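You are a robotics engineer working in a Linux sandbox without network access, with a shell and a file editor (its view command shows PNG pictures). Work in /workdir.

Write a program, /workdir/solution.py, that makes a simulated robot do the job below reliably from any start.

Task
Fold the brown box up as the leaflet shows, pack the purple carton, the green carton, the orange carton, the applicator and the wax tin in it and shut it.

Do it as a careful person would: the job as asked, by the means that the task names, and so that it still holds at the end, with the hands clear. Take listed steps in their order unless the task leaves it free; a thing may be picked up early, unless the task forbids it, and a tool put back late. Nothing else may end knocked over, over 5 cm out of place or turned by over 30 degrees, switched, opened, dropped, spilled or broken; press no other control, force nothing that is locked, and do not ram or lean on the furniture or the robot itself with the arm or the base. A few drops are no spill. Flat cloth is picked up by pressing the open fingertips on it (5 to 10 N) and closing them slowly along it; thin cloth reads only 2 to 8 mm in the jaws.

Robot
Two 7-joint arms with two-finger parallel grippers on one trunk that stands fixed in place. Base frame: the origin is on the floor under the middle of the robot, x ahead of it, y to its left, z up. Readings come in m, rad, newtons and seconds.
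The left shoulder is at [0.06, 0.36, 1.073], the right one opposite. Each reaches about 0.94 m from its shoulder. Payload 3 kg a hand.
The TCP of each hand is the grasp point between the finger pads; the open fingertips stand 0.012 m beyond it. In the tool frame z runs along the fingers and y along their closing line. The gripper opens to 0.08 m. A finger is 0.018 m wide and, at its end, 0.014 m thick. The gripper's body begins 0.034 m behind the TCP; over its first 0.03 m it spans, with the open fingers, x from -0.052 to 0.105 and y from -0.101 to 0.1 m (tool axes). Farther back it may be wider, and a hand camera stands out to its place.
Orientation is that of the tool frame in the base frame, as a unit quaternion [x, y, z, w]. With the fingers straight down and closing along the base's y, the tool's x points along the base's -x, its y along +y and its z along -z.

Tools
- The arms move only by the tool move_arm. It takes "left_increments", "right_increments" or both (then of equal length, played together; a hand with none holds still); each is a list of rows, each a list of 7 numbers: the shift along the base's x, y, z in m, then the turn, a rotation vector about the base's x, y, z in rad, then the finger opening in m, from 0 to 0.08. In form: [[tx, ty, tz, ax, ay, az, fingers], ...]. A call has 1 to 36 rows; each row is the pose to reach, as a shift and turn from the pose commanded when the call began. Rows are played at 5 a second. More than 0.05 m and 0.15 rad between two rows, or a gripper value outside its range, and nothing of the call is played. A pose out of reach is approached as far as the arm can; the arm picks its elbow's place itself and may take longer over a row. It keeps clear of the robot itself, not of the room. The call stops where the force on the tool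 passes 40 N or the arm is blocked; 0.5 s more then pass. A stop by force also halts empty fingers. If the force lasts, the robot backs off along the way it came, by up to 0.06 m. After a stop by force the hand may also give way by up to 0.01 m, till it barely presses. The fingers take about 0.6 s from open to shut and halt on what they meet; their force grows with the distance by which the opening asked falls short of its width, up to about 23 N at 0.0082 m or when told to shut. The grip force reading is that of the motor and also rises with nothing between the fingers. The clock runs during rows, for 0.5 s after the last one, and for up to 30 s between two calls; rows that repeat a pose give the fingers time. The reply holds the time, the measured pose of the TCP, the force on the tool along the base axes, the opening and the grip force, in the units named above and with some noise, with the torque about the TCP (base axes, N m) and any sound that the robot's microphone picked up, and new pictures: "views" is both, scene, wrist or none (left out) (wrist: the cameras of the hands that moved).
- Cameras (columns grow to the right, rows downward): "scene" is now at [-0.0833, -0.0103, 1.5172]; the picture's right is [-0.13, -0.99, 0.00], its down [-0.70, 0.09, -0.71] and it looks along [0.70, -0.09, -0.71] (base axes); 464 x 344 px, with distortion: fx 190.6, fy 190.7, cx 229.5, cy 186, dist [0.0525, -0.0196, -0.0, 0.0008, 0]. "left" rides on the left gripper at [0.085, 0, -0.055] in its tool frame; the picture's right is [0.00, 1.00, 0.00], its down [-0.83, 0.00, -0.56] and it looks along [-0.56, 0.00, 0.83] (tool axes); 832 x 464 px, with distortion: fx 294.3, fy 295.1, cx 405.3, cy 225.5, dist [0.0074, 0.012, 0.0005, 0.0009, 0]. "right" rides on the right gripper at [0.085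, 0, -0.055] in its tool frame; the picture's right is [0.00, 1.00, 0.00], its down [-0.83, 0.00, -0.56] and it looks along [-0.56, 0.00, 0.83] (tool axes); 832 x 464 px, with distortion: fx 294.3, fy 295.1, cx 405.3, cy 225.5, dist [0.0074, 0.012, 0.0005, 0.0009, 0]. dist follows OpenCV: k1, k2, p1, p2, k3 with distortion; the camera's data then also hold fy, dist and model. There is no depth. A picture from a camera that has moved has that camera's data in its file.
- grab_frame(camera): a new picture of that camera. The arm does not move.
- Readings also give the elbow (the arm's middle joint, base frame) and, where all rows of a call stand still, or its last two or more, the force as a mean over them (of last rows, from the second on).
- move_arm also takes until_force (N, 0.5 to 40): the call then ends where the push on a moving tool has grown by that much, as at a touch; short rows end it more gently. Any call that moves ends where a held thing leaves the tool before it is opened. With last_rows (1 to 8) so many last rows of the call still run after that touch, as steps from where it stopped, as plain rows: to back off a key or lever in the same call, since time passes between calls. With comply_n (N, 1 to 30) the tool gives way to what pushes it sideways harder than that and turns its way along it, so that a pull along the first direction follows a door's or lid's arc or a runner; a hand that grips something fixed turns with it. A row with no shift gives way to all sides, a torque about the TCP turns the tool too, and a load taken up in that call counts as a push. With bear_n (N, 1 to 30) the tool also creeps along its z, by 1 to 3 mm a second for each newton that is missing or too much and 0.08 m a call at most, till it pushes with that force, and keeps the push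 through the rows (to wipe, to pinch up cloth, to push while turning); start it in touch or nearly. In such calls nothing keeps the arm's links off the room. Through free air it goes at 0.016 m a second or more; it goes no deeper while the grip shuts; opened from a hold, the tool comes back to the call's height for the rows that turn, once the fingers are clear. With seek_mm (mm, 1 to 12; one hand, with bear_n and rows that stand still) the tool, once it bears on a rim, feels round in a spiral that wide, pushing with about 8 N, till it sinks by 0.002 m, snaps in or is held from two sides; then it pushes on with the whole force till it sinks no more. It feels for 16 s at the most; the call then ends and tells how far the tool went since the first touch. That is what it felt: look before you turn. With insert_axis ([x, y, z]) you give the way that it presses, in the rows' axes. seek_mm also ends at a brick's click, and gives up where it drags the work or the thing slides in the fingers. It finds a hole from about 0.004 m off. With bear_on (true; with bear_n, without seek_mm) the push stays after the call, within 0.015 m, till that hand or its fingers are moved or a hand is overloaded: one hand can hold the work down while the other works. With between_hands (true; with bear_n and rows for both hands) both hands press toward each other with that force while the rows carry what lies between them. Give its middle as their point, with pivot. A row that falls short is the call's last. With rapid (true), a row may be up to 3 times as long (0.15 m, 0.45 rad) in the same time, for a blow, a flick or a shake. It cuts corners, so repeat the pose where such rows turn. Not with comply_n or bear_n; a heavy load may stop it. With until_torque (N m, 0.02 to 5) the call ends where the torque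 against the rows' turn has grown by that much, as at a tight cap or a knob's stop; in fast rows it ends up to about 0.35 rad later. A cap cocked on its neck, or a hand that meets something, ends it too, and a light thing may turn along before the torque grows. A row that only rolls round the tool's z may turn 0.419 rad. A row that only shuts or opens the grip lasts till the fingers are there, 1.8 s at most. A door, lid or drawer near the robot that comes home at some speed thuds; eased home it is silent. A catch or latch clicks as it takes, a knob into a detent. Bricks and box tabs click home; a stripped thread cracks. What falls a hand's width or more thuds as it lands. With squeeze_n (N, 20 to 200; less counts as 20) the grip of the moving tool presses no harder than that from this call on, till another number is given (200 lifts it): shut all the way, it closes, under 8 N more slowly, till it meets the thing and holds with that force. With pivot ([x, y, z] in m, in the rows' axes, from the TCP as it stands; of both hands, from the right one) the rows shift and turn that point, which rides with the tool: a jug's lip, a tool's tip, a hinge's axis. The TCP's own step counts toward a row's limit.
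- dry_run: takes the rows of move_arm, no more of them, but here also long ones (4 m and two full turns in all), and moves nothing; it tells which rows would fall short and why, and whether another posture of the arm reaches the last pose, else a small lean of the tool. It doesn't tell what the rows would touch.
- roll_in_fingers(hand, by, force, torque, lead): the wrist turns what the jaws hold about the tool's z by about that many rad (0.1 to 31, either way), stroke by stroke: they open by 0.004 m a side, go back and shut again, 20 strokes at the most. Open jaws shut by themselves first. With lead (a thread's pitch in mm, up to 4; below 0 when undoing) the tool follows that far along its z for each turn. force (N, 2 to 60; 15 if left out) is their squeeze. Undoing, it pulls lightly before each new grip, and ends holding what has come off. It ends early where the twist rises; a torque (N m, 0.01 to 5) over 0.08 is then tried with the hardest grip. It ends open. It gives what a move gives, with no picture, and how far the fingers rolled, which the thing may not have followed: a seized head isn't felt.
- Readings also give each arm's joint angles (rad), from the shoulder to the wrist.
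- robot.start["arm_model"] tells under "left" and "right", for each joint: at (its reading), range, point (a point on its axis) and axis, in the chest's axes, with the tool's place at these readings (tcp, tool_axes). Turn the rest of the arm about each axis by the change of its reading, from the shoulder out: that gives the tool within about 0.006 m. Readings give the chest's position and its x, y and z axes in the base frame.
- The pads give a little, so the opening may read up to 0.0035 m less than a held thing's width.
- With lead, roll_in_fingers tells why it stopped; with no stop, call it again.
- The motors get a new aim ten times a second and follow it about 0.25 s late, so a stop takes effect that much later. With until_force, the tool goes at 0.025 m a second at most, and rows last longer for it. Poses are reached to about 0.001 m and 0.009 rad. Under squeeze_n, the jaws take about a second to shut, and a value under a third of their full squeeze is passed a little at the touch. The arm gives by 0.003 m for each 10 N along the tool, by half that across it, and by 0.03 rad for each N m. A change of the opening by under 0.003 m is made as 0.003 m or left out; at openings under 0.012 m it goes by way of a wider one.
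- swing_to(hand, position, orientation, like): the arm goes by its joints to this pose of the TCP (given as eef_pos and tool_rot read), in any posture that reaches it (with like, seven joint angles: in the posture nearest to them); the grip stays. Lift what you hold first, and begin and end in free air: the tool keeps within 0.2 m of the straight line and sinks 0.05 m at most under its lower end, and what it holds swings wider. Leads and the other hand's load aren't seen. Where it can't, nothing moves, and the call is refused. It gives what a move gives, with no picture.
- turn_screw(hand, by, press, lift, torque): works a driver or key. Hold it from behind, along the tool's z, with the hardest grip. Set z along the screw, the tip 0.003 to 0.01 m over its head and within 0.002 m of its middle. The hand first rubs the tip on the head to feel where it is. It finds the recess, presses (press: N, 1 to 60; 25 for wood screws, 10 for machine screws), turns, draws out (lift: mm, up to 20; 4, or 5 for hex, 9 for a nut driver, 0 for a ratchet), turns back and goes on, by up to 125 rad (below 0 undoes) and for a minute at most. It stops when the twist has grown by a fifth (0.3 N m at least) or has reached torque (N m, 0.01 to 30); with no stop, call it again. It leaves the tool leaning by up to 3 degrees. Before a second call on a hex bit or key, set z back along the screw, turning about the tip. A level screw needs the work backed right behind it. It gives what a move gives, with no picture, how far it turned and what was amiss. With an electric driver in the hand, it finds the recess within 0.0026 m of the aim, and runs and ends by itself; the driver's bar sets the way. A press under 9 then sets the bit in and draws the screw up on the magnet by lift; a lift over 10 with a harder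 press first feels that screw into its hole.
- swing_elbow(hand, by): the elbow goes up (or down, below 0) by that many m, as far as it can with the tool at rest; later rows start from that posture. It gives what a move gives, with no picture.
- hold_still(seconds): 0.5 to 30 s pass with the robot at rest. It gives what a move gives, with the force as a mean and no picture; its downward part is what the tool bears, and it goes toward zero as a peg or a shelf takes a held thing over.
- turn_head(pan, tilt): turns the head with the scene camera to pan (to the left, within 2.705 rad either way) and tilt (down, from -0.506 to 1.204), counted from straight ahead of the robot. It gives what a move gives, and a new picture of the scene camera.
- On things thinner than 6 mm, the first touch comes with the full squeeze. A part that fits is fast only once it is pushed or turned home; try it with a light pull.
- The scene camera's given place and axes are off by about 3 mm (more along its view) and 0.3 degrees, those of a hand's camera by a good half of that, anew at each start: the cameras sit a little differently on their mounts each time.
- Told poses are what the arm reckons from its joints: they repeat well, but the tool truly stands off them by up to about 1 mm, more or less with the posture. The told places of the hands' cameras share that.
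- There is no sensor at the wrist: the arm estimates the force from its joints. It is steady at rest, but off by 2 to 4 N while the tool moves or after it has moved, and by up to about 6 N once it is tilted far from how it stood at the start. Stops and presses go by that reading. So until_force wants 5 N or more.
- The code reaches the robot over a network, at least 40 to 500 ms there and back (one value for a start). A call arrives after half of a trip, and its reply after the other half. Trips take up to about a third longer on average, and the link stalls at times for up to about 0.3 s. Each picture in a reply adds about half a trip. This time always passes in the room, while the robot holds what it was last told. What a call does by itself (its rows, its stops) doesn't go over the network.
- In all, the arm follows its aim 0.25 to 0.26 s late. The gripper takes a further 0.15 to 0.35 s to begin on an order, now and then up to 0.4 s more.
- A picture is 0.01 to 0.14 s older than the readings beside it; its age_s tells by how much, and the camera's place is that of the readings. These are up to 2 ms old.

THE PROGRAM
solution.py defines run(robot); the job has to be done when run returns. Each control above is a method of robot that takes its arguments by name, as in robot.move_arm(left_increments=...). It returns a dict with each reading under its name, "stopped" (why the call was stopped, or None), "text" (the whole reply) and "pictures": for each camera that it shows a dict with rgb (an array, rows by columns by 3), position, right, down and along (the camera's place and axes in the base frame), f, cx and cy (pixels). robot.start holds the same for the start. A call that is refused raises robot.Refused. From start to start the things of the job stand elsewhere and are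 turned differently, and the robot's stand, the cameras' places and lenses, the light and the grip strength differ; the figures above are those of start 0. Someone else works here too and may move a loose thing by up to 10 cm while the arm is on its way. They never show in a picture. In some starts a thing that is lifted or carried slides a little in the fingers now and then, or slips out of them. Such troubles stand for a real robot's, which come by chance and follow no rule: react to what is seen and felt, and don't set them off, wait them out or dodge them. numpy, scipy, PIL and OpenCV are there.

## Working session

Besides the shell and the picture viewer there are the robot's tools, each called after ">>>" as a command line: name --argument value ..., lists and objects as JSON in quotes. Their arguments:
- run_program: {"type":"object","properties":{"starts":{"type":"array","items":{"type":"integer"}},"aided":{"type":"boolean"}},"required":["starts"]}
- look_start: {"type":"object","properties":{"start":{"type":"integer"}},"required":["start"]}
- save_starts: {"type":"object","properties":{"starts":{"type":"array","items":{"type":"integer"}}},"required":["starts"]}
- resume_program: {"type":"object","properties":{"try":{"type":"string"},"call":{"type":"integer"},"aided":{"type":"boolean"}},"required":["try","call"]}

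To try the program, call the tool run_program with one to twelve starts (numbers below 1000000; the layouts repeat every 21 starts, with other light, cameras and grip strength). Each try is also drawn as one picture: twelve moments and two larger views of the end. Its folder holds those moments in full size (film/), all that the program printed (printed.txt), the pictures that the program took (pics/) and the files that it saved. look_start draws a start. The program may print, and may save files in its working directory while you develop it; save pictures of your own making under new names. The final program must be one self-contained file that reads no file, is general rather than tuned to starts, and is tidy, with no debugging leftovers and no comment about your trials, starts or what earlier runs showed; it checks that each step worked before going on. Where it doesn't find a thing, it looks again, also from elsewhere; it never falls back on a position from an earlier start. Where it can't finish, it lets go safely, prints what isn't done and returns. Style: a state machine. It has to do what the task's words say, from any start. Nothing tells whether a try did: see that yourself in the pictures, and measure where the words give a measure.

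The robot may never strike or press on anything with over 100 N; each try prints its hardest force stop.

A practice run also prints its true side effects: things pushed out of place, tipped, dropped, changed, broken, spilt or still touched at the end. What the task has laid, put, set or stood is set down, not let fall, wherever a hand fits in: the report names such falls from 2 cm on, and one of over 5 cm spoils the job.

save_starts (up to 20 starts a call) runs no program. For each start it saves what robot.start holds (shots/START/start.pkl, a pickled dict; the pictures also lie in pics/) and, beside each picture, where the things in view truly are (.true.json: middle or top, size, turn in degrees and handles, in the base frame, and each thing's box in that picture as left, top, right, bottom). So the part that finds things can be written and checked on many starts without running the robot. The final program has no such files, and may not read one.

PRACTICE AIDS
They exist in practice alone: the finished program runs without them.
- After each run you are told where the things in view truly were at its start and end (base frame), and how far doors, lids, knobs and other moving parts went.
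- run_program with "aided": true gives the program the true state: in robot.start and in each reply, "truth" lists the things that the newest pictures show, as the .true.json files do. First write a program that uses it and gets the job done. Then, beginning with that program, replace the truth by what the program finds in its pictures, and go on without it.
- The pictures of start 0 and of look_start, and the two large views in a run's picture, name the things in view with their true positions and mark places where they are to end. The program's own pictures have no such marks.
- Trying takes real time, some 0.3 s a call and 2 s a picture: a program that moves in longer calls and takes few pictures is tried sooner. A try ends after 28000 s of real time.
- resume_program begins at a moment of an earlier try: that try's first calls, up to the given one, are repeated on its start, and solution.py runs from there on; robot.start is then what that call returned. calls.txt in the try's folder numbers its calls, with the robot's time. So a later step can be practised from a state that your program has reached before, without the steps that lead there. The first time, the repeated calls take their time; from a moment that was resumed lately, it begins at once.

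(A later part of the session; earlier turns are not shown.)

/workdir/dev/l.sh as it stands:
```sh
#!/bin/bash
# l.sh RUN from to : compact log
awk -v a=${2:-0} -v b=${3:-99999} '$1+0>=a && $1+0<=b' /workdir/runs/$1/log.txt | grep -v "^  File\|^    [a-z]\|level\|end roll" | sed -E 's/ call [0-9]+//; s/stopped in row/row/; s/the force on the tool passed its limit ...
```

>>> run_program --starts '[13,18,19,11,14,15]' --aided true

```text
start 13: the program ran to its end; ended at 2036 s after 749 calls; force stops 2, the hardest at 40 N; side effects: none; picture: runs/098_start13/film.png
truly, at the start (base frame, m): brown box middle [0.676, -0.224, 0.741], turned -173.0 degrees; purple carton middle [0.589, 0.235, 0.757], turned -115.0 degrees; brown box inside top [0.676, -0.226, 0.743], turned -173.0 degrees; green carton middle [0.648, 0.207, 0.753], turned -115.0 degrees; orange carton middle [0.705, 0.18, 0.754], turned -115.0 degrees; applicator middle [0.759, 0.155, 0.755], turned -115.0 degrees; wax tin middle [0.818, 0.127, 0.754], turned -115.0 degrees; brown box right side middle [0.548, -0.239, 0.741], turned to 0.0 degrees (shut 90.0, open 0.0); brown box front wall middle [0.662, -0.107, 0.741], turned to -0.0 degrees (shut 90.0, open 0.0); brown box right front ear middle [0.535, -0.122, 0.741], turned to -0.0 degrees (shut 90.0, open 0.0); brown box wall top middle [0.659, -0.077, 0.741], turned to -0.0 degrees (shut 90.0, open 0.0); brown box inner wall middle [0.655, -0.048, 0.741], turned to -0.0 degrees (shut 90.0, open 0.0); brown box back wall middle [0.689, -0.342, 0.741], turned to -0.0 degrees (shut 90.0, open 0.0); brown box right back ear middle [0.562, -0.356, 0.741], turned to 0.0 degrees (shut 90.0, open 0.0); brown box left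 side middle [0.803, -0.21, 0.741], turned to 0.0 degrees (shut 90.0, open 0.0); brown box left front ear middle [0.789, -0.093, 0.741], turned to -0.0 degrees (shut 90.0, open 0.0)
truly, at the end (base frame, m): brown box middle [0.63, -0.18, 0.741], turned -175.0 degrees; wax tin middle [0.675, -0.223, 0.753], turned -93.0 degrees; teal towel middle [0.698, -0.72, 0.759], its own corners [[0.714, -0.713, 0.741], [0.76, -0.8, 0.741], [0.714, -0.752, 0.791], [0.6, -0.624, 0.741]], 29% lying open; blue goods tray middle [0.702, 0.182, 0.744], turned -115.0 degrees; brown box back wall middle [0.639, -0.271, 0.768], turned to 90.5 degrees (shut 90.0, open 0.0)
truly, parts that move: brown box right side turns from 90 (shut) to 0 (open) degrees: 0 at the start, 0 to 142.4 on the way, 89.5 at the end; brown box front wall turns from 90 (shut) to 0 (open) degrees: -0 at the start, -0.2 to 90.5 on the way, 89.5 at the end; brown box right front ear turns from 90 (shut) to 0 (open) degrees: -0 at the start, -17 to 139.1 on the way, 89.6 at the end; brown box wall top turns from 90 (shut) to 0 (open) degrees: -0 at the start, -0.1 to 132.8 on the way, 91 at the end; brown box inner wall turns from 90 (shut) to 0 (open) degrees: -0 at the start, -3.1 to 109 on the way, 88.2 at the end; brown box back wall turns from 90 (shut) to 0 (open) degrees: -0 at the start, -1.4 to 90.5 on the way, 90.5 at the end; brown box right back ear turns from 90 (shut) to 0 (open) degrees: 0 at the start, -17 to 150.7 on the way, 90 at the end; brown box left side turns from 90 (shut) to 0 (open) degrees: 0 at the start, 0 to 140.6 on the way, 89.3 at the end
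END State.DONE 2035.8

start 18: the program ran to its end; ended at 1924 s after 790 calls; force stops 3, the hardest at 40 N; side effects: none; picture: runs/098_start18/film.png
truly, at the start (base frame, m): brown box middle [0.691, -0.232, 0.741], turned -175.0 degrees; purple carton middle [0.578, 0.115, 0.757], turned -86.0 degrees; brown box inside top [0.691, -0.233, 0.743], turned -175.0 degrees; green carton middle [0.643, 0.119, 0.753], turned -86.0 degrees; orange carton middle [0.707, 0.123, 0.754], turned -86.0 degrees; applicator middle [0.766, 0.127, 0.755], turned -86.0 degrees; wax tin middle [0.831, 0.131, 0.754], turned -86.0 degrees; blue goods tray middle [0.703, 0.123, 0.744], turned -86.0 degrees; brown box right side middle [0.563, -0.243, 0.741], turned to 0.0 degrees (shut 90.0, open 0.0); brown box right back ear middle [0.573, -0.36, 0.741], turned to 0.0 degrees (shut 90.0, open 0.0); brown box back wall middle [0.701, -0.35, 0.741], turned to -0.0 degrees (shut 90.0, open 0.0); brown box right front ear middle [0.554, -0.126, 0.741], turned to -0.0 degrees (shut 90.0, open 0.0); brown box front wall middle [0.681, -0.114, 0.741], turned to -0.0 degrees (shut 90.0, open 0.0); brown box wall top middle [0.679, -0.084, 0.741], turned to -0.0 degrees (shut 90.0, open 0.0); brown box right lid wing middle [0.594, -0.476, 0.741], turned to 0.0 degrees (shut 90.0, open 0.0); brown box left side middle [0.819, -0.221, 0.741], turned to 0.0 degrees (shut 90.0, open 0.0)
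truly, at the end (base frame, m): brown box middle [0.636, -0.184, 0.741], turned -174.0 degrees; wax tin middle [0.681, -0.225, 0.753], turned -2.0 degrees; teal towel middle [0.698, -0.72, 0.759], its own corners [[0.714, -0.713, 0.741], [0.76, -0.8, 0.741], [0.714, -0.752, 0.791], [0.6, -0.624, 0.741]], 29% lying open; brown box back wall middle [0.646, -0.275, 0.768], turned to 90.5 degrees (shut 90.0, open 0.0); blue goods tray middle [0.703, 0.123, 0.744], turned -86.0 degrees
truly, parts that move: brown box right side turns from 90 (shut) to 0 (open) degrees: 0 at the start, 0 to 142.7 on the way, 89.4 at the end; brown box right back ear turns from 90 (shut) to 0 (open) degrees: 0 at the start, -17.8 to 150.2 on the way, 90 at the end; brown box back wall turns from 90 (shut) to 0 (open) degrees: -0 at the start, -1.6 to 90.5 on the way, 90.5 at the end; brown box right front ear turns from 90 (shut) to 0 (open) degrees: -0 at the start, -17.8 to 141 on the way, 89.6 at the end; brown box front wall turns from 90 (shut) to 0 (open) degrees: -0 at the start, -0.2 to 90.5 on the way, 89.5 at the end; brown box wall top turns from 90 (shut) to 0 (open) degrees: -0 at the start, -0.1 to 129.4 on the way, 90.7 at the end; brown box right lid wing turns from 90 (shut) to 0 (open) degrees: 0 at the start, 0 to 101.3 on the way, 88 at the end; brown box left side turns from 90 (shut) to 0 (open) degrees: 0 at the start, 0 to 141.9 on the way, 89.3 at the end
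END State.DONE 1923.5

start 19: the program ran to its end; ended at 1900 s after 781 calls; force stops 2, the hardest at 40 N; side effects: none; picture: runs/098_start19/film.png
truly, at the start (base frame, m): brown box middle [0.714, -0.244, 0.741], turned -178.0 degrees; purple carton middle [0.589, 0.093, 0.757], turned -55.0 degrees; brown box inside top [0.714, -0.246, 0.743], turned -178.0 degrees; green carton middle [0.643, 0.13, 0.753], turned -55.0 degrees; orange carton middle [0.695, 0.166, 0.754], turned -55.0 degrees; applicator middle [0.744, 0.2, 0.755], turned -55.0 degrees; wax tin middle [0.797, 0.237, 0.754], turned -55.0 degrees; brown box right back ear middle [0.589, -0.365, 0.741], turned to 0.0 degrees (shut 90.0, open 0.0); brown box right side middle [0.585, -0.248, 0.741], turned to 0.0 degrees (shut 90.0, open 0.0); brown box back wall middle [0.717, -0.362, 0.741], turned to -0.0 degrees (shut 90.0, open 0.0); brown box right lid wing middle [0.603, -0.482, 0.741], turned to 0.0 degrees (shut 90.0, open 0.0); brown box right front ear middle [0.582, -0.13, 0.741], turned to -0.0 degrees (shut 90.0, open 0.0); blue goods tray middle [0.692, 0.164, 0.744], turned -55.0 degrees; brown box lid middle [0.721, -0.475, 0.741], turned to 0.0 degrees (shut 90.0, open 0.0); brown box front wall middle [0.71, -0.126, 0.741], turned to -0.0 degrees (shut 90.0, open 0.0); brown box wall top middle [0.709, -0.096, 0.741], turned to -0.0 degrees (shut 90.0, open 0.0)
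truly, at the end (base frame, m): brown box middle [0.634, -0.198, 0.741], turned -173.0 degrees; wax tin middle [0.678, -0.237, 0.753], turned -31.0 degrees; teal towel middle [0.698, -0.72, 0.759], its own corners [[0.714, -0.713, 0.741], [0.76, -0.8, 0.741], [0.714, -0.752, 0.791], [0.6, -0.624, 0.741]], 29% lying open; blue goods tray middle [0.692, 0.164, 0.744], turned -55.0 degrees; brown box back wall middle [0.646, -0.289, 0.768], turned to 90.5 degrees (shut 90.0, open 0.0)
truly, parts that move: brown box right back ear turns from 90 (shut) to 0 (open) degrees: 0 at the start, -18.3 to 150.2 on the way, 90 at the end; brown box right side turns from 90 (shut) to 0 (open) degrees: 0 at the start, 0 to 142.9 on the way, 89.3 at the end; brown box back wall turns from 90 (shut) to 0 (open) degrees: -0 at the start, -1 to 90.5 on the way, 90.5 at the end; brown box right lid wing turns from 90 (shut) to 0 (open) degrees: 0 at the start, 0 to 91.7 on the way, 88 at the end; brown box right front ear turns from 90 (shut) to 0 (open) degrees: -0 at the start, -18.3 to 139.7 on the way, 89.6 at the end; brown box lid turns from 90 (shut) to 0 (open) degrees: 0 at the start, -0.8 to 90.6 on the way, 90.6 at the end; brown box front wall turns from 90 (shut) to 0 (open) degrees: -0 at the start, -0.2 to 90.5 on the way, 89.5 at the end; brown box wall top turns from 90 (shut) to 0 (open) degrees: -0 at the start, -0.1 to 135.6 on the way, 91.1 at the end
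END State.DONE 1900.2

start 11: the program ran to its end; ended at 2149 s after 878 calls; force stops 6, the hardest at 40 N; side effects: none; picture: runs/098_start11/film.png
truly, at the start (base frame, m): brown box middle [0.697, -0.196, 0.741], turned 165.0 degrees; purple carton middle [0.591, 0.213, 0.757], turned -102.0 degrees; brown box inside top [0.697, -0.198, 0.743], turned 165.0 degrees; green carton middle [0.654, 0.199, 0.753], turned -102.0 degrees; orange carton middle [0.717, 0.186, 0.754], turned -102.0 degrees; applicator middle [0.775, 0.173, 0.755], turned -102.0 degrees; wax tin middle [0.838, 0.16, 0.754], turned -102.0 degrees; brown box back wall middle [0.666, -0.31, 0.741], turned to -0.0 degrees (shut 90.0, open 0.0); brown box right side middle [0.573, -0.162, 0.741], turned to 0.0 degrees (shut 90.0, open 0.0); brown box right back ear middle [0.543, -0.276, 0.741], turned to 0.0 degrees (shut 90.0, open 0.0); blue goods tray middle [0.713, 0.187, 0.744], turned -102.0 degrees; brown box left side middle [0.821, -0.229, 0.741], turned to 0.0 degrees (shut 90.0, open 0.0); brown box front wall middle [0.728, -0.082, 0.741], turned to -0.0 degrees (shut 90.0, open 0.0); brown box left back ear middle [0.79, -0.343, 0.741], turned to 0.0 degrees (shut 90.0, open 0.0); brown box right front ear middle [0.604, -0.049, 0.741], turned to -0.0 degrees (shut 90.0, open 0.0); brown box wall top middle [0.736, -0.053, 0.741], turned to -0.0 degrees (shut 90.0, open 0.0)
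truly, at the end (base frame, m): brown box middle [0.633, -0.186, 0.741], turned -177.0 degrees; wax tin middle [0.675, -0.23, 0.753], turned -22.0 degrees; teal towel middle [0.698, -0.72, 0.759], its own corners [[0.714, -0.713, 0.741], [0.76, -0.8, 0.741], [0.714, -0.752, 0.791], [0.6, -0.624, 0.741]], 29% lying open; blue goods tray middle [0.713, 0.187, 0.744], turned -102.0 degrees; brown box back wall middle [0.638, -0.277, 0.768], turned to 90.5 degrees (shut 90.0, open 0.0)
truly, parts that move: brown box back wall turns from 90 (shut) to 0 (open) degrees: -0 at the start, -1.4 to 90.5 on the way, 90.5 at the end; brown box right side turns from 90 (shut) to 0 (open) degrees: 0 at the start, 0 to 143.1 on the way, 89.3 at the end; brown box right back ear turns from 90 (shut) to 0 (open) degrees: 0 at the start, -18.9 to 149.7 on the way, 90 at the end; brown box left side turns from 90 (shut) to 0 (open) degrees: 0 at the start, 0 to 141.7 on the way, 89.3 at the end; brown box front wall turns from 90 (shut) to 0 (open) degrees: -0 at the start, -0.2 to 90.5 on the way, 89.5 at the end; brown box left back ear turns from 90 (shut) to 0 (open) degrees: 0 at the start, -12 to 145 on the way, 90 at the end; brown box right front ear turns from 90 (shut) to 0 (open) degrees: -0 at the start, -19 to 140.4 on the way, 89.6 at the end; brown box wall top turns from 90 (shut) to 0 (open) degrees: -0 at the start, -0.1 to 102.8 on the way, 89 at the end
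END State.DONE 2148.8

start 14: the program ran to its end; ended at 2013 s after 763 calls; force stops 0; side effects: none; picture: runs/098_start14/film.png
truly, at the start (base frame, m): brown box middle [0.697, -0.247, 0.741], turned 157.0 degrees; purple carton middle [0.625, 0.119, 0.757], turned -85.0 degrees; brown box inside top [0.696, -0.249, 0.743], turned 157.0 degrees; green carton middle [0.69, 0.125, 0.753], turned -85.0 degrees; orange carton middle [0.754, 0.131, 0.754], turned -85.0 degrees; applicator middle [0.812, 0.137, 0.755], turned -85.0 degrees; wax tin middle [0.877, 0.143, 0.754], turned -85.0 degrees; brown box right side middle [0.578, -0.198, 0.741], turned to 0.0 degrees (shut 90.0, open 0.0); brown box right back ear middle [0.533, -0.307, 0.741], turned to 0.0 degrees (shut 90.0, open 0.0); brown box right front ear middle [0.624, -0.089, 0.741], turned to -0.0 degrees (shut 90.0, open 0.0); brown box back wall middle [0.651, -0.356, 0.741], turned to -0.0 degrees (shut 90.0, open 0.0); brown box right lid wing middle [0.498, -0.419, 0.741], turned to 0.0 degrees (shut 90.0, open 0.0); brown box front wall middle [0.742, -0.138, 0.741], turned to -0.0 degrees (shut 90.0, open 0.0); blue goods tray middle [0.75, 0.131, 0.744], turned -85.0 degrees; brown box wall top middle [0.754, -0.11, 0.741], turned to -0.0 degrees (shut 90.0, open 0.0); brown box lid middle [0.608, -0.461, 0.741], turned to -0.0 degrees (shut 90.0, open 0.0)
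truly, at the end (base frame, m): wax tin middle [0.688, -0.227, 0.753], turned -168.0 degrees; teal towel middle [0.698, -0.72, 0.759], its own corners [[0.714, -0.713, 0.741], [0.76, -0.8, 0.741], [0.714, -0.752, 0.791], [0.6, -0.624, 0.741]], 29% lying open; brown box back wall middle [0.652, -0.277, 0.768], turned to 90.3 degrees (shut 90.0, open 0.0)
truly, parts that move: brown box right side turns from 90 (shut) to 0 (open) degrees: 0 at the start, 0 to 142.4 on the way, 89.4 at the end; brown box right back ear turns from 90 (shut) to 0 (open) degrees: 0 at the start, -17 to 150.2 on the way, 89.9 at the end; brown box right front ear turns from 90 (shut) to 0 (open) degrees: -0 at the start, -17.1 to 139.8 on the way, 89.6 at the end; brown box back wall turns from 90 (shut) to 0 (open) degrees: -0 at the start, -1.7 to 90.3 on the way, 90.3 at the end; brown box right lid wing turns from 90 (shut) to 0 (open) degrees: 0 at the start, 0 to 98 on the way, 88 at the end; brown box front wall turns from 90 (shut) to 0 (open) degrees: -0 at the start, -0.2 to 90.5 on the way, 89.5 at the end; brown box wall top turns from 90 (shut) to 0 (open) degrees: -0 at the start, -0.1 to 119.2 on the way, 91 at the end; brown box lid turns from 90 (shut) to 0 (open) degrees: -0 at the start, -0.8 to 90.9 on the way, 90.9 at the end
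END State.DONE 2012.6

start 15: the program ran to its end; ended at 2082 s after 764 calls; force stops 0; side effects: none; picture: runs/098_start15/film.png
truly, at the start (base frame, m): brown box middle [0.701, -0.225, 0.741], turned 178.0 degrees; purple carton middle [0.589, 0.064, 0.757], turned -84.0 degrees; brown box inside top [0.7, -0.227, 0.743], turned 178.0 degrees; green carton middle [0.653, 0.07, 0.753], turned -84.0 degrees; orange carton middle [0.717, 0.077, 0.754], turned -84.0 degrees; applicator middle [0.776, 0.083, 0.755], turned -84.0 degrees; wax tin middle [0.84, 0.09, 0.754], turned -84.0 degrees; brown box right back ear middle [0.568, -0.337, 0.741], turned to 0.0 degrees (shut 90.0, open 0.0); brown box right side middle [0.572, -0.219, 0.741], turned to 0.0 degrees (shut 90.0, open 0.0); brown box back wall middle [0.696, -0.343, 0.741], turned to -0.0 degrees (shut 90.0, open 0.0); brown box right lid wing middle [0.573, -0.454, 0.741], turned to 0.0 degrees (shut 90.0, open 0.0); brown box lid middle [0.691, -0.456, 0.741], turned to 0.0 degrees (shut 90.0, open 0.0); blue goods tray middle [0.713, 0.077, 0.744], turned -84.0 degrees; brown box right front ear middle [0.578, -0.102, 0.741], turned to -0.0 degrees (shut 90.0, open 0.0); brown box front wall middle [0.706, -0.107, 0.741], turned to -0.0 degrees (shut 90.0, open 0.0); brown box left back ear middle [0.824, -0.348, 0.741], turned to 0.0 degrees (shut 90.0, open 0.0)
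truly, at the end (base frame, m): wax tin middle [0.684, -0.26, 0.753], turned -170.0 degrees; teal towel middle [0.698, -0.77, 0.759], its own corners [[0.714, -0.762, 0.741], [0.76, -0.849, 0.741], [0.715, -0.802, 0.791], [0.6, -0.673, 0.741]], 29% lying open; brown box back wall middle [0.646, -0.307, 0.768], turned to 90.5 degrees (shut 90.0, open 0.0); brown box right lid wing middle [0.543, -0.224, 0.772], turned to 88.0 degrees (shut 90.0, open 0.0)
truly, parts that move: brown box right back ear turns from 90 (shut) to 0 (open) degrees: 0 at the start, -16.8 to 150.9 on the way, 90 at the end; brown box right side turns from 90 (shut) to 0 (open) degrees: 0 at the start, 0 to 142.3 on the way, 89.3 at the end; brown box back wall turns from 90 (shut) to 0 (open) degrees: -0 at the start, -1.1 to 90.5 on the way, 90.5 at the end; brown box right lid wing turns from 90 (shut) to 0 (open) degrees: 0 at the start, 0 to 97.3 on the way, 88 at the end; brown box lid turns from 90 (shut) to 0 (open) degrees: 0 at the start, -0.8 to 90.6 on the way, 90.6 at the end; brown box right front ear turns from 90 (shut) to 0 (open) degrees: -0 at the start, -16.8 to 140.5 on the way, 89.6 at the end; brown box front wall turns from 90 (shut) to 0 (open) degrees: -0 at the start, -0.2 to 90.5 on the way, 89.5 at the end; brown box left back ear turns from 90 (shut) to 0 (open) degrees: 0 at the start, -8.8 to 147.3 on the way, 90 at the end
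END State.DONE 2082.0
```

```bash
cd /workdir; cp -r src keep/src_098; for s in 13 18; do echo "== $s"; W=170 dev/l.sh 098_start$s | grep -v " moved\|over gap\|down gap\|hover\|parked"; done
```

```text
== 13

 46 room edge 0.522 tray [0.536 0.056] [0.876 0.302] towel -0.626 mount [ 1. -0.5 -2.1 -1. -3.4 2.5] (0.676,-0.224,+6.7) 
 64 pry fold 0 w 53 |  (0.679,-0.224,+6.3) RS=19
 126 push_side left near side 147 |  (0.680,-0.223,+5.9) RS=83 RFE=-4 RBE=-4
 163 carry |  (0.632,-0.191,+0.3)
 185 pry fold 1 w 53
 204 STOP row 1 (right hand): 40N |  (0.626,-0.191,+0.7)
 215 pry fold 0 w 53 |  (0.616,-0.191,+1.6) LS=20
 280 push_side right far side 147 |  (0.615,-0.192,+1.3) LS=82
 324 carry |  (0.632,-0.190,-0.1)
 368 sweep_ear right near back ear 105 |  (0.633,-0.189,-0.0) RS=81 RBE=55
 428 sweep_ear right far back ear 105 |  (0.632,-0.189,+0.0) LS=80 LBE=61
 486 sweep_ear right far front ear 138 |  (0.632,-0.189,+0.2) LFE=82
 537 sweep_ear left near front ear 138 |  (0.632,-0.189,+0.2) RFE=81
 570 pry fold 0 w 58.5 |  (0.631,-0.194,+0.5) WT=8
 606 pry fold 6 w 58.5 |  (0.630,-0.197,+0.7) WT=16
 644 bend fold 15 w 58.5 |  (0.629,-0.199,+1.1) WT=28
 673 bend fold 27 w 58.5 |  (0.629,-0.205,+1.2) WT=69
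 704 carry |  (0.632,-0.189,+0.4)
 738 pull_front |  (0.634,-0.187,+0.5) FW=31 WT=54 RS=83 RBE=46 LS=82 LBE=50
 771 roll_front
 799 STOP row 1 (left hand): the held thing left the tool; the commanded p
 806 pinched (0.635,-0.182,+0.9) FW=89 WT=95 IW=65 RS=90 RFE=90 RBE=44 LS=87 LBE=49 0 [-0. 1. 0.] [ 1. -2. 3.]
 809 pressed (0.635,-0.183,+0.9) 0 [-0. 1. -0.] [-4. 5. 24.]
 813 eased (0.636,-0.183,+0.9) 0 [-0. 1. -0.] [-5. 5. 26.]
 816 pinched (0.636,-0.183,+0.9) WT=94 IW=68 0 [-0. 1. 0.] [ 2. -2. 6.]
 819 pressed (0.636,-0.184,+0.8) 0 [-0. 1. -0.] [-5. 5. 24.]
 823 eased (0.636,-0.184,+0.7) 0 [-0. 1. -0.] [-4. 5. 27.]
 826 pinched (0.635,-0.183,+0.9) IW=70 0 [-0. 1. 0.] [ 1. -0. 6.]
 829 pressed (0.635,-0.183,+0.9) WT=92 0 [-0. 1. -0.] [-6. 6. 26.]
 833 eased (0.636,-0.183,+0.9) 0 [-1. 1. -0.] [-6. 6. 26.]
 836 pinched (0.636,-0.183,+0.9) IW=72 0 [-1. 1. 1.] [ 2. -2. 6.]
 839 pressed (0.636,-0.183,+1.0) 0 [-1. 1. -0.] [-5. 5. 24.]
 842 eased (0.636,-0.184,+1.0) WT=90 0 [-0. 1. -0.] [-6. 6. 27.]
 846 pinched (0.636,-0.183,+1.0) IW=74 0 [-0. 1. 1.] [ 3. -2. 6.]
 849 pressed (0.636,-0.184,+1.0) 0 [-0. 1. -0.] [-6. 5. 25.]
 853 eased (0.636,-0.184,+1.0) 0 [-1. 1. 0.] [-3. 4. 25.]
 856 pinched (0.635,-0.183,+1.2) WT=86 IW=79 0 [-1. 1. 1.] [ 3. -2. 4.]
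 859 pressed (0.635,-0.183,+1.1) WT=84 IW=81 0 [-1. 0. 0.] [-4. 4. 24.]
 862 eased (0.636,-0.183,+1.0) RBE=46 0 [-1. 1. 0.] [-2. 3. 25.] |  (0.636,-0.182,+1.2) FW=50 WT=67 IW=46 RS=86 RFE=84 RBE=44 LFE=84 E:FW+4 E:WT-22 E:IW+17 E:LFE+6
 884 roll_front
 915 pinched (0.635,-0.181,+1.3) FW=90 WT=72 IW=109 RS=88 RFE=90 LFE=90 0 [-1. 1. -0.] [ 1. -2. 7.]
 918 SOUND heard: click, click
 918 pressed (0.636,-0.182,+1.1) WT=80 IW=100 0 [-0. 1. 0.] [-4. 4. 25.]
 922 eased (0.636,-0.182,+1.1) WT=90 IW=90 0 [0. 1. 0.] [-5. 4. 27.] |  (0.636,-0.182,+1.1) LS=89
 943 press_ridge
 956 -> 54.50081585477784 |  (0.636,-0.182,+1.2)
 965 pry fold 0 w 45 |  (0.637,-0.175,+0.9) FL=19
 1010 bend fold 19 w 45
 1026 STOP row 15 (right hand): 40N |  (0.637,-0.159,+1.0) FL=42
 1039 turn_up fold 43 w 45
 1060 turned (0.638,-0.156,+0.8) FL=121 0 [0. 0. 2.] [ 2. -2. 1.] |  (0.634,-0.160,+1.4) FL=71
 1075 overfold fold 70 w 45 |  (0.635,-0.194,+1.1) FL=102
 1110 bend fold 0 w 45 |  (0.645,-0.189,+4.8) RW=50
 1138 pry fold 0 w 45 |  (0.639,-0.188,+4.4) LW=19 E:LW+7
 1183 bend fold 26 w 45 |  (0.621,-0.184,+1.5) LW=36
 1214 turn_up fold 37 w 45
 1238 turned (0.619,-0.184,+1.7) LW=90 2 [-1. 1. -1.] [ 1. -0. 1.] |  (0.622,-0.185,+1.2) LW=52
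 1269 tuck_ear near back ear
 1285 tuck_ear far back ear |  (0.622,-0.185,+1.5) RBE=88 LBE=86
 1328 lift_lid |  (0.623,-0.184,+1.7) BW=15
 1378 raise_back |  (0.623,-0.185,+1.5) BW=30 |  (0.623,-0.184,+1.4)
 1430 goods ora(0.706,0.183,66)E(1,3,1,t0) app(0.762,0.160,64)E(3,5,-1,t0) in: 0
 1435 pick orange carton left pitch 0 open 40
 1479 goods app(0.763,0.160,65)E(4,5,-0,t0) wax(0.818,0.124,1)E(0,-3,0,t0) in: 0
 1488 pick orange carton right pitch 0 open 40
 1529 goods app(0.763,0.159,64)E(4,4,-1,t0) wax(0.818,0.124,-8)E(0,-3,0,t0) in: 1
 1534 pick green carton left pitch 0 open 54
 1579 goods in: 1
 1588 pick green carton right pitch 0 open 54
 1630 goods app(0.763,0.160,65)E(4,5,0,t0) wax(0.818,0.124,-24)E(-0,-3,0,t0) in: 2
 1635 pick applicator left pitch 0 open 46
 1679 goods in: 2
 1688 pick applicator right pitch 0 open 46
 1728 goods wax(0.818,0.124,-13)E(0,-3,0,t0) in: 3
 1734 pick purple carton left pitch 0 open 42
 1778 goods wax(0.818,0.124,0)E(-0,-3,0,t0) in: 3
 1787 pick purple carton right pitch 0 open 42
 1828 goods in: 4
 1833 pick wax tin left pitch 0 open 59
 1865 goods in: 4
 1872 pick wax tin right pitch 0 open 59
 1902 goods in: pur[-52. -26.] gre[48. 41.] ora[ -2. -22.] app[ 49. -33.] wax[-41. 45.] |  (0.624,-0.184,+1.6)
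 1914 shut_lid
 1944 ready (0.625,-0.182,+2.0) LID=34 RS=90 RBE=90 LBE=90 0 [-1. -1. 1.] [ 2. -0. -0.]
 1948 squeezed (0.624,-0.182,+3.0) RW=93 LW=95 0 [3. 1. 1.] [-3. -0. 0.]
 1953 down (0.625,-0.181,+4.0) LID=60 RW=95 0 [2. 1. 1.] [-1. -2. 2.]
 1955 let go (0.627,-0.180,+6.0) LID=62 RW=88 LW=87 0 [-1. 1. -1.] [3. 0. 0.]
 1964 home (0.630,-0.180,+5.0) LID=89 0 [-2. 2. 5.] [ 3. -0. 1.]
 1970 -> 178.51351351351352 |  (0.630,-0.180,+5.0) BW=90 E:BW+13 E:LID-13 q0.66
 1989 press_lid
 2016 -> 54.00002401284698 |  (0.630,-0.180,+5.0) LID=91
 2036 END State.DONE
== 18

 42 room edge 0.520 tray [0.54 0.046] [0.874 0.2 ] towel -0.626 mount [ 2.1 0.7 -1.8 1.1 -1.5 -0.9] (0.691,-0.232,+4.8) 
 59 pry fold 0 w 53 |  (0.695,-0.231,+4.7) RS=19
 116 push_side left near side 147 |  (0.696,-0.230,+4.3) RS=83 RFE=-5 RBE=-5
 154 carry |  (0.630,-0.189,-0.0)
 175 pry fold 0 w 53 |  (0.619,-0.189,+0.5) LS=12
 208 bend fold 11 w 53 |  (0.609,-0.190,+1.1) LS=29
 252 push_side right far side 147 |  (0.609,-0.190,+1.0) LS=82
 291 carry |  (0.630,-0.189,-0.0)
 329 sweep_ear right near back ear 105 |  (0.630,-0.189,-0.0) RS=81 RBE=54
 385 sweep_ear right far back ear 105 |  (0.630,-0.189,-0.0) LS=80 LBE=59
 439 sweep_ear right far front ear 138 |  (0.629,-0.189,+0.2) LFE=83
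 487 sweep_ear left near front ear 138 |  (0.629,-0.188,+0.1) RFE=82
 520 pry fold 0 w 58.5 |  (0.628,-0.194,+0.3) WT=6
 553 pry fold 5 w 58.5 |  (0.627,-0.200,+0.5)
 580 bend fold 6 w 58.5 |  (0.626,-0.207,+0.6) WT=8
 606 pry fold 7 w 58.5 |  (0.625,-0.214,+0.7) WT=13
 631 carry |  (0.630,-0.190,+0.1)
 651 bend fold 11 w 58.5 |  (0.629,-0.195,+0.2) WT=18
 676 bend fold 16 w 58.5 |  (0.628,-0.205,+0.6) WT=26
 702 bend fold 26 w 58.5 |  (0.627,-0.225,+0.7) WT=66
 731 carry |  (0.630,-0.190,-0.2)
 761 pull_front |  (0.631,-0.187,+0.1) FW=32 WT=51 RS=83 RBE=43 LS=83 LBE=47 E:WT-3
 792 roll_front
 816 STOP row 36 (left hand): the held thing left the tool; the commanded 
 819 STOP row 4 (left hand): the held thing left the tool; the commanded p
 826 pinched (0.630,-0.189,+0.2) FW=90 WT=70 IW=110 RS=88 RFE=90 LS=87 LFE=90 0 [ 1. -2. 0.] [-1. -2. 5.]
 828 pressed (0.631,-0.189,+0.2) 0 [ 1. -2. 0.] [-6. 4. 23.]
 830 STOP row 1 (left hand): 40N
 830 eased (0.631,-0.188,+0.2) 0 [ 1. -1. 0.] [-0. 0. 4.]
 833 pinched (0.631,-0.188,+0.3) 0 [ 0. -1. 0.] [-1. -0. 1.]
 836 pressed (0.631,-0.188,+0.2) 0 [ 1. -1. 1.] [-7. 7. 24.]
 839 eased (0.631,-0.186,+0.2) WT=72 IW=102 0 [-0. -1. 0.] [-6. 7. 27.]
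 842 pinched (0.631,-0.188,+0.3) IW=109 0 [-0. -1. 0.] [0. 1. 8.]
 844 pressed (0.631,-0.188,+0.3) 0 [-0. -1. 0.] [-4. 4. 21.]
 848 SOUND heard: click, click
 848 eased (0.631,-0.188,+0.3) WT=89 IW=90 0 [-0. -1. 0.] [-4. 4. 26.] |  (0.630,-0.188,+0.4) LS=89
 867 press_ridge
 878 -> 54.60040798939225 |  (0.630,-0.188,+0.4)
 886 carry |  (0.630,-0.165,-0.1)
 906 pry fold 0 w 45 |  (0.630,-0.157,-0.5) FL=18
 942 bend fold 17 w 45 |  (0.629,-0.143,-0.5) FL=38
 966 carry |  (0.629,-0.166,+0.2)
 986 turn_up fold 39 w 45
 1006 turned (0.629,-0.162,+0.2) FL=122 0 [ 1. -0. 0.] [-2. -1. 1.] |  (0.628,-0.168,+0.4) FL=70
 1019 overfold fold 71 w 45
 1028 STOP row 2 (right hand): 40N |  (0.627,-0.141,+0.7)
 1040 carry |  (0.630,-0.166,-0.2)
 1060 overfold fold 70 w 45 |  (0.628,-0.194,-0.3) FL=102
 1093 bend fold 1 w 45 |  (0.640,-0.187,+4.7) RW=50
 1118 pry fold 0 w 45 |  (0.631,-0.187,+3.9) LW=10
 1149 bend fold 11 w 45 |  (0.625,-0.187,+3.4) LW=35
 1176 turn_up fold 37 w 45
 1198 turned (0.623,-0.187,+3.4) LW=90 2 [-0. -2. -0.] [-0. -1. 0.] |  (0.626,-0.188,+2.6) LW=51
 1227 tuck_ear near back ear
 1242 tuck_ear far back ear |  (0.627,-0.187,+3.1) RBE=87 LBE=85
 1282 lift_lid |  (0.627,-0.188,+2.9) BW=15 FL=100 RS=90
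 1326 raise_back |  (0.628,-0.187,+3.1) BW=29 E:LID+3 |  (0.628,-0.186,+3.1)
 1374 goods app(0.767,0.131,89)E(1,4,-5,t0) wax(0.836,0.130,-6)E(5,-1,0,t0) in: 0
 1378 pick purple carton left pitch 0 open 42
 1419 goods app(0.767,0.130,89)E(1,3,-5,t0) wax(0.836,0.130,-6)E(5,-1,0,t0) in: 0
 1428 pick purple carton right pitch 0 open 42
 1465 goods app(0.767,0.130,90)E(1,3,-4,t0) wax(0.835,0.129,24)E(4,-2,0,t0) in: 1
 1469 pick green carton left pitch 0 open 54
 1507 goods app(0.766,0.131,89)E(0,4,-5,t0) wax(0.837,0.129,28)E(6,-2,0,t0) in: 1
 1516 pick green carton right pitch 0 open 54
 1553 goods app(0.767,0.132,89)E(1,5,-5,t0) wax(0.836,0.129,16)E(5,-2,0,t0) in: 2
 1557 pick orange carton left pitch 0 open 40
 1597 goods app(0.766,0.127,89)E(0,-0,-5,t0) wax(0.835,0.130,4)E(4,-1,0,t0) in: 2
 1606 pick orange carton right pitch 0 open 40
 1642 goods app(0.767,0.128,88)E(1,1,-6,t0) wax(0.836,0.130,-21)E(5,-1,0,t0) in: 3
 1646 pick applicator left pitch 0 open 46
 1653 STOP row 1 (left hand): 40N
 1686 goods wax(0.836,0.129,7)E(5,-3,0,t0) in: 3
 1698 pick applicator right pitch 0 open 46
 1735 goods wax(0.836,0.129,5)E(5,-3,0,t0) in: 4
 1741 pick wax tin left pitch 5 open 59
 1770 goods in: 4
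 1777 pick wax tin right pitch 0 open 59
 1802 goods in: pur[-53. -25.] gre[49. 41.] ora[ -2. -23.] app[ 51. -33.] wax[-41. 44.] |  (0.628,-0.187,+3.2)
 1813 shut_lid
 1841 ready (0.629,-0.186,+3.0) LID=34 RBE=90 LBE=90 0 [ 0. -3. 1.] [-0. -1. -1.]
 1844 squeezed (0.628,-0.184,+4.0) RW=92 LW=96 0 [ 5. -3. 1.] [-5. -1. -2.]
 1848 down (0.632,-0.184,+5.0) LID=60 LW=99 0 [ 3. -2. 2.] [-4. -2. -3.]
 1850 let go (0.632,-0.184,+6.0) LID=62 RW=88 LW=87 0 [ 0. -2. 0.] [ 0. -2. -2.]
 1858 home (0.636,-0.184,+6.0) LID=89 0 [-1. -2. 5.] [ 1. -3. -2.]
 1862 -> 178.51351351351352 |  (0.636,-0.184,+6.0) BW=90
 1880 press_lid
 1905 -> 53.60019187087084 |  (0.636,-0.184,+6.0) LID=91
 1924 END State.DONE
```

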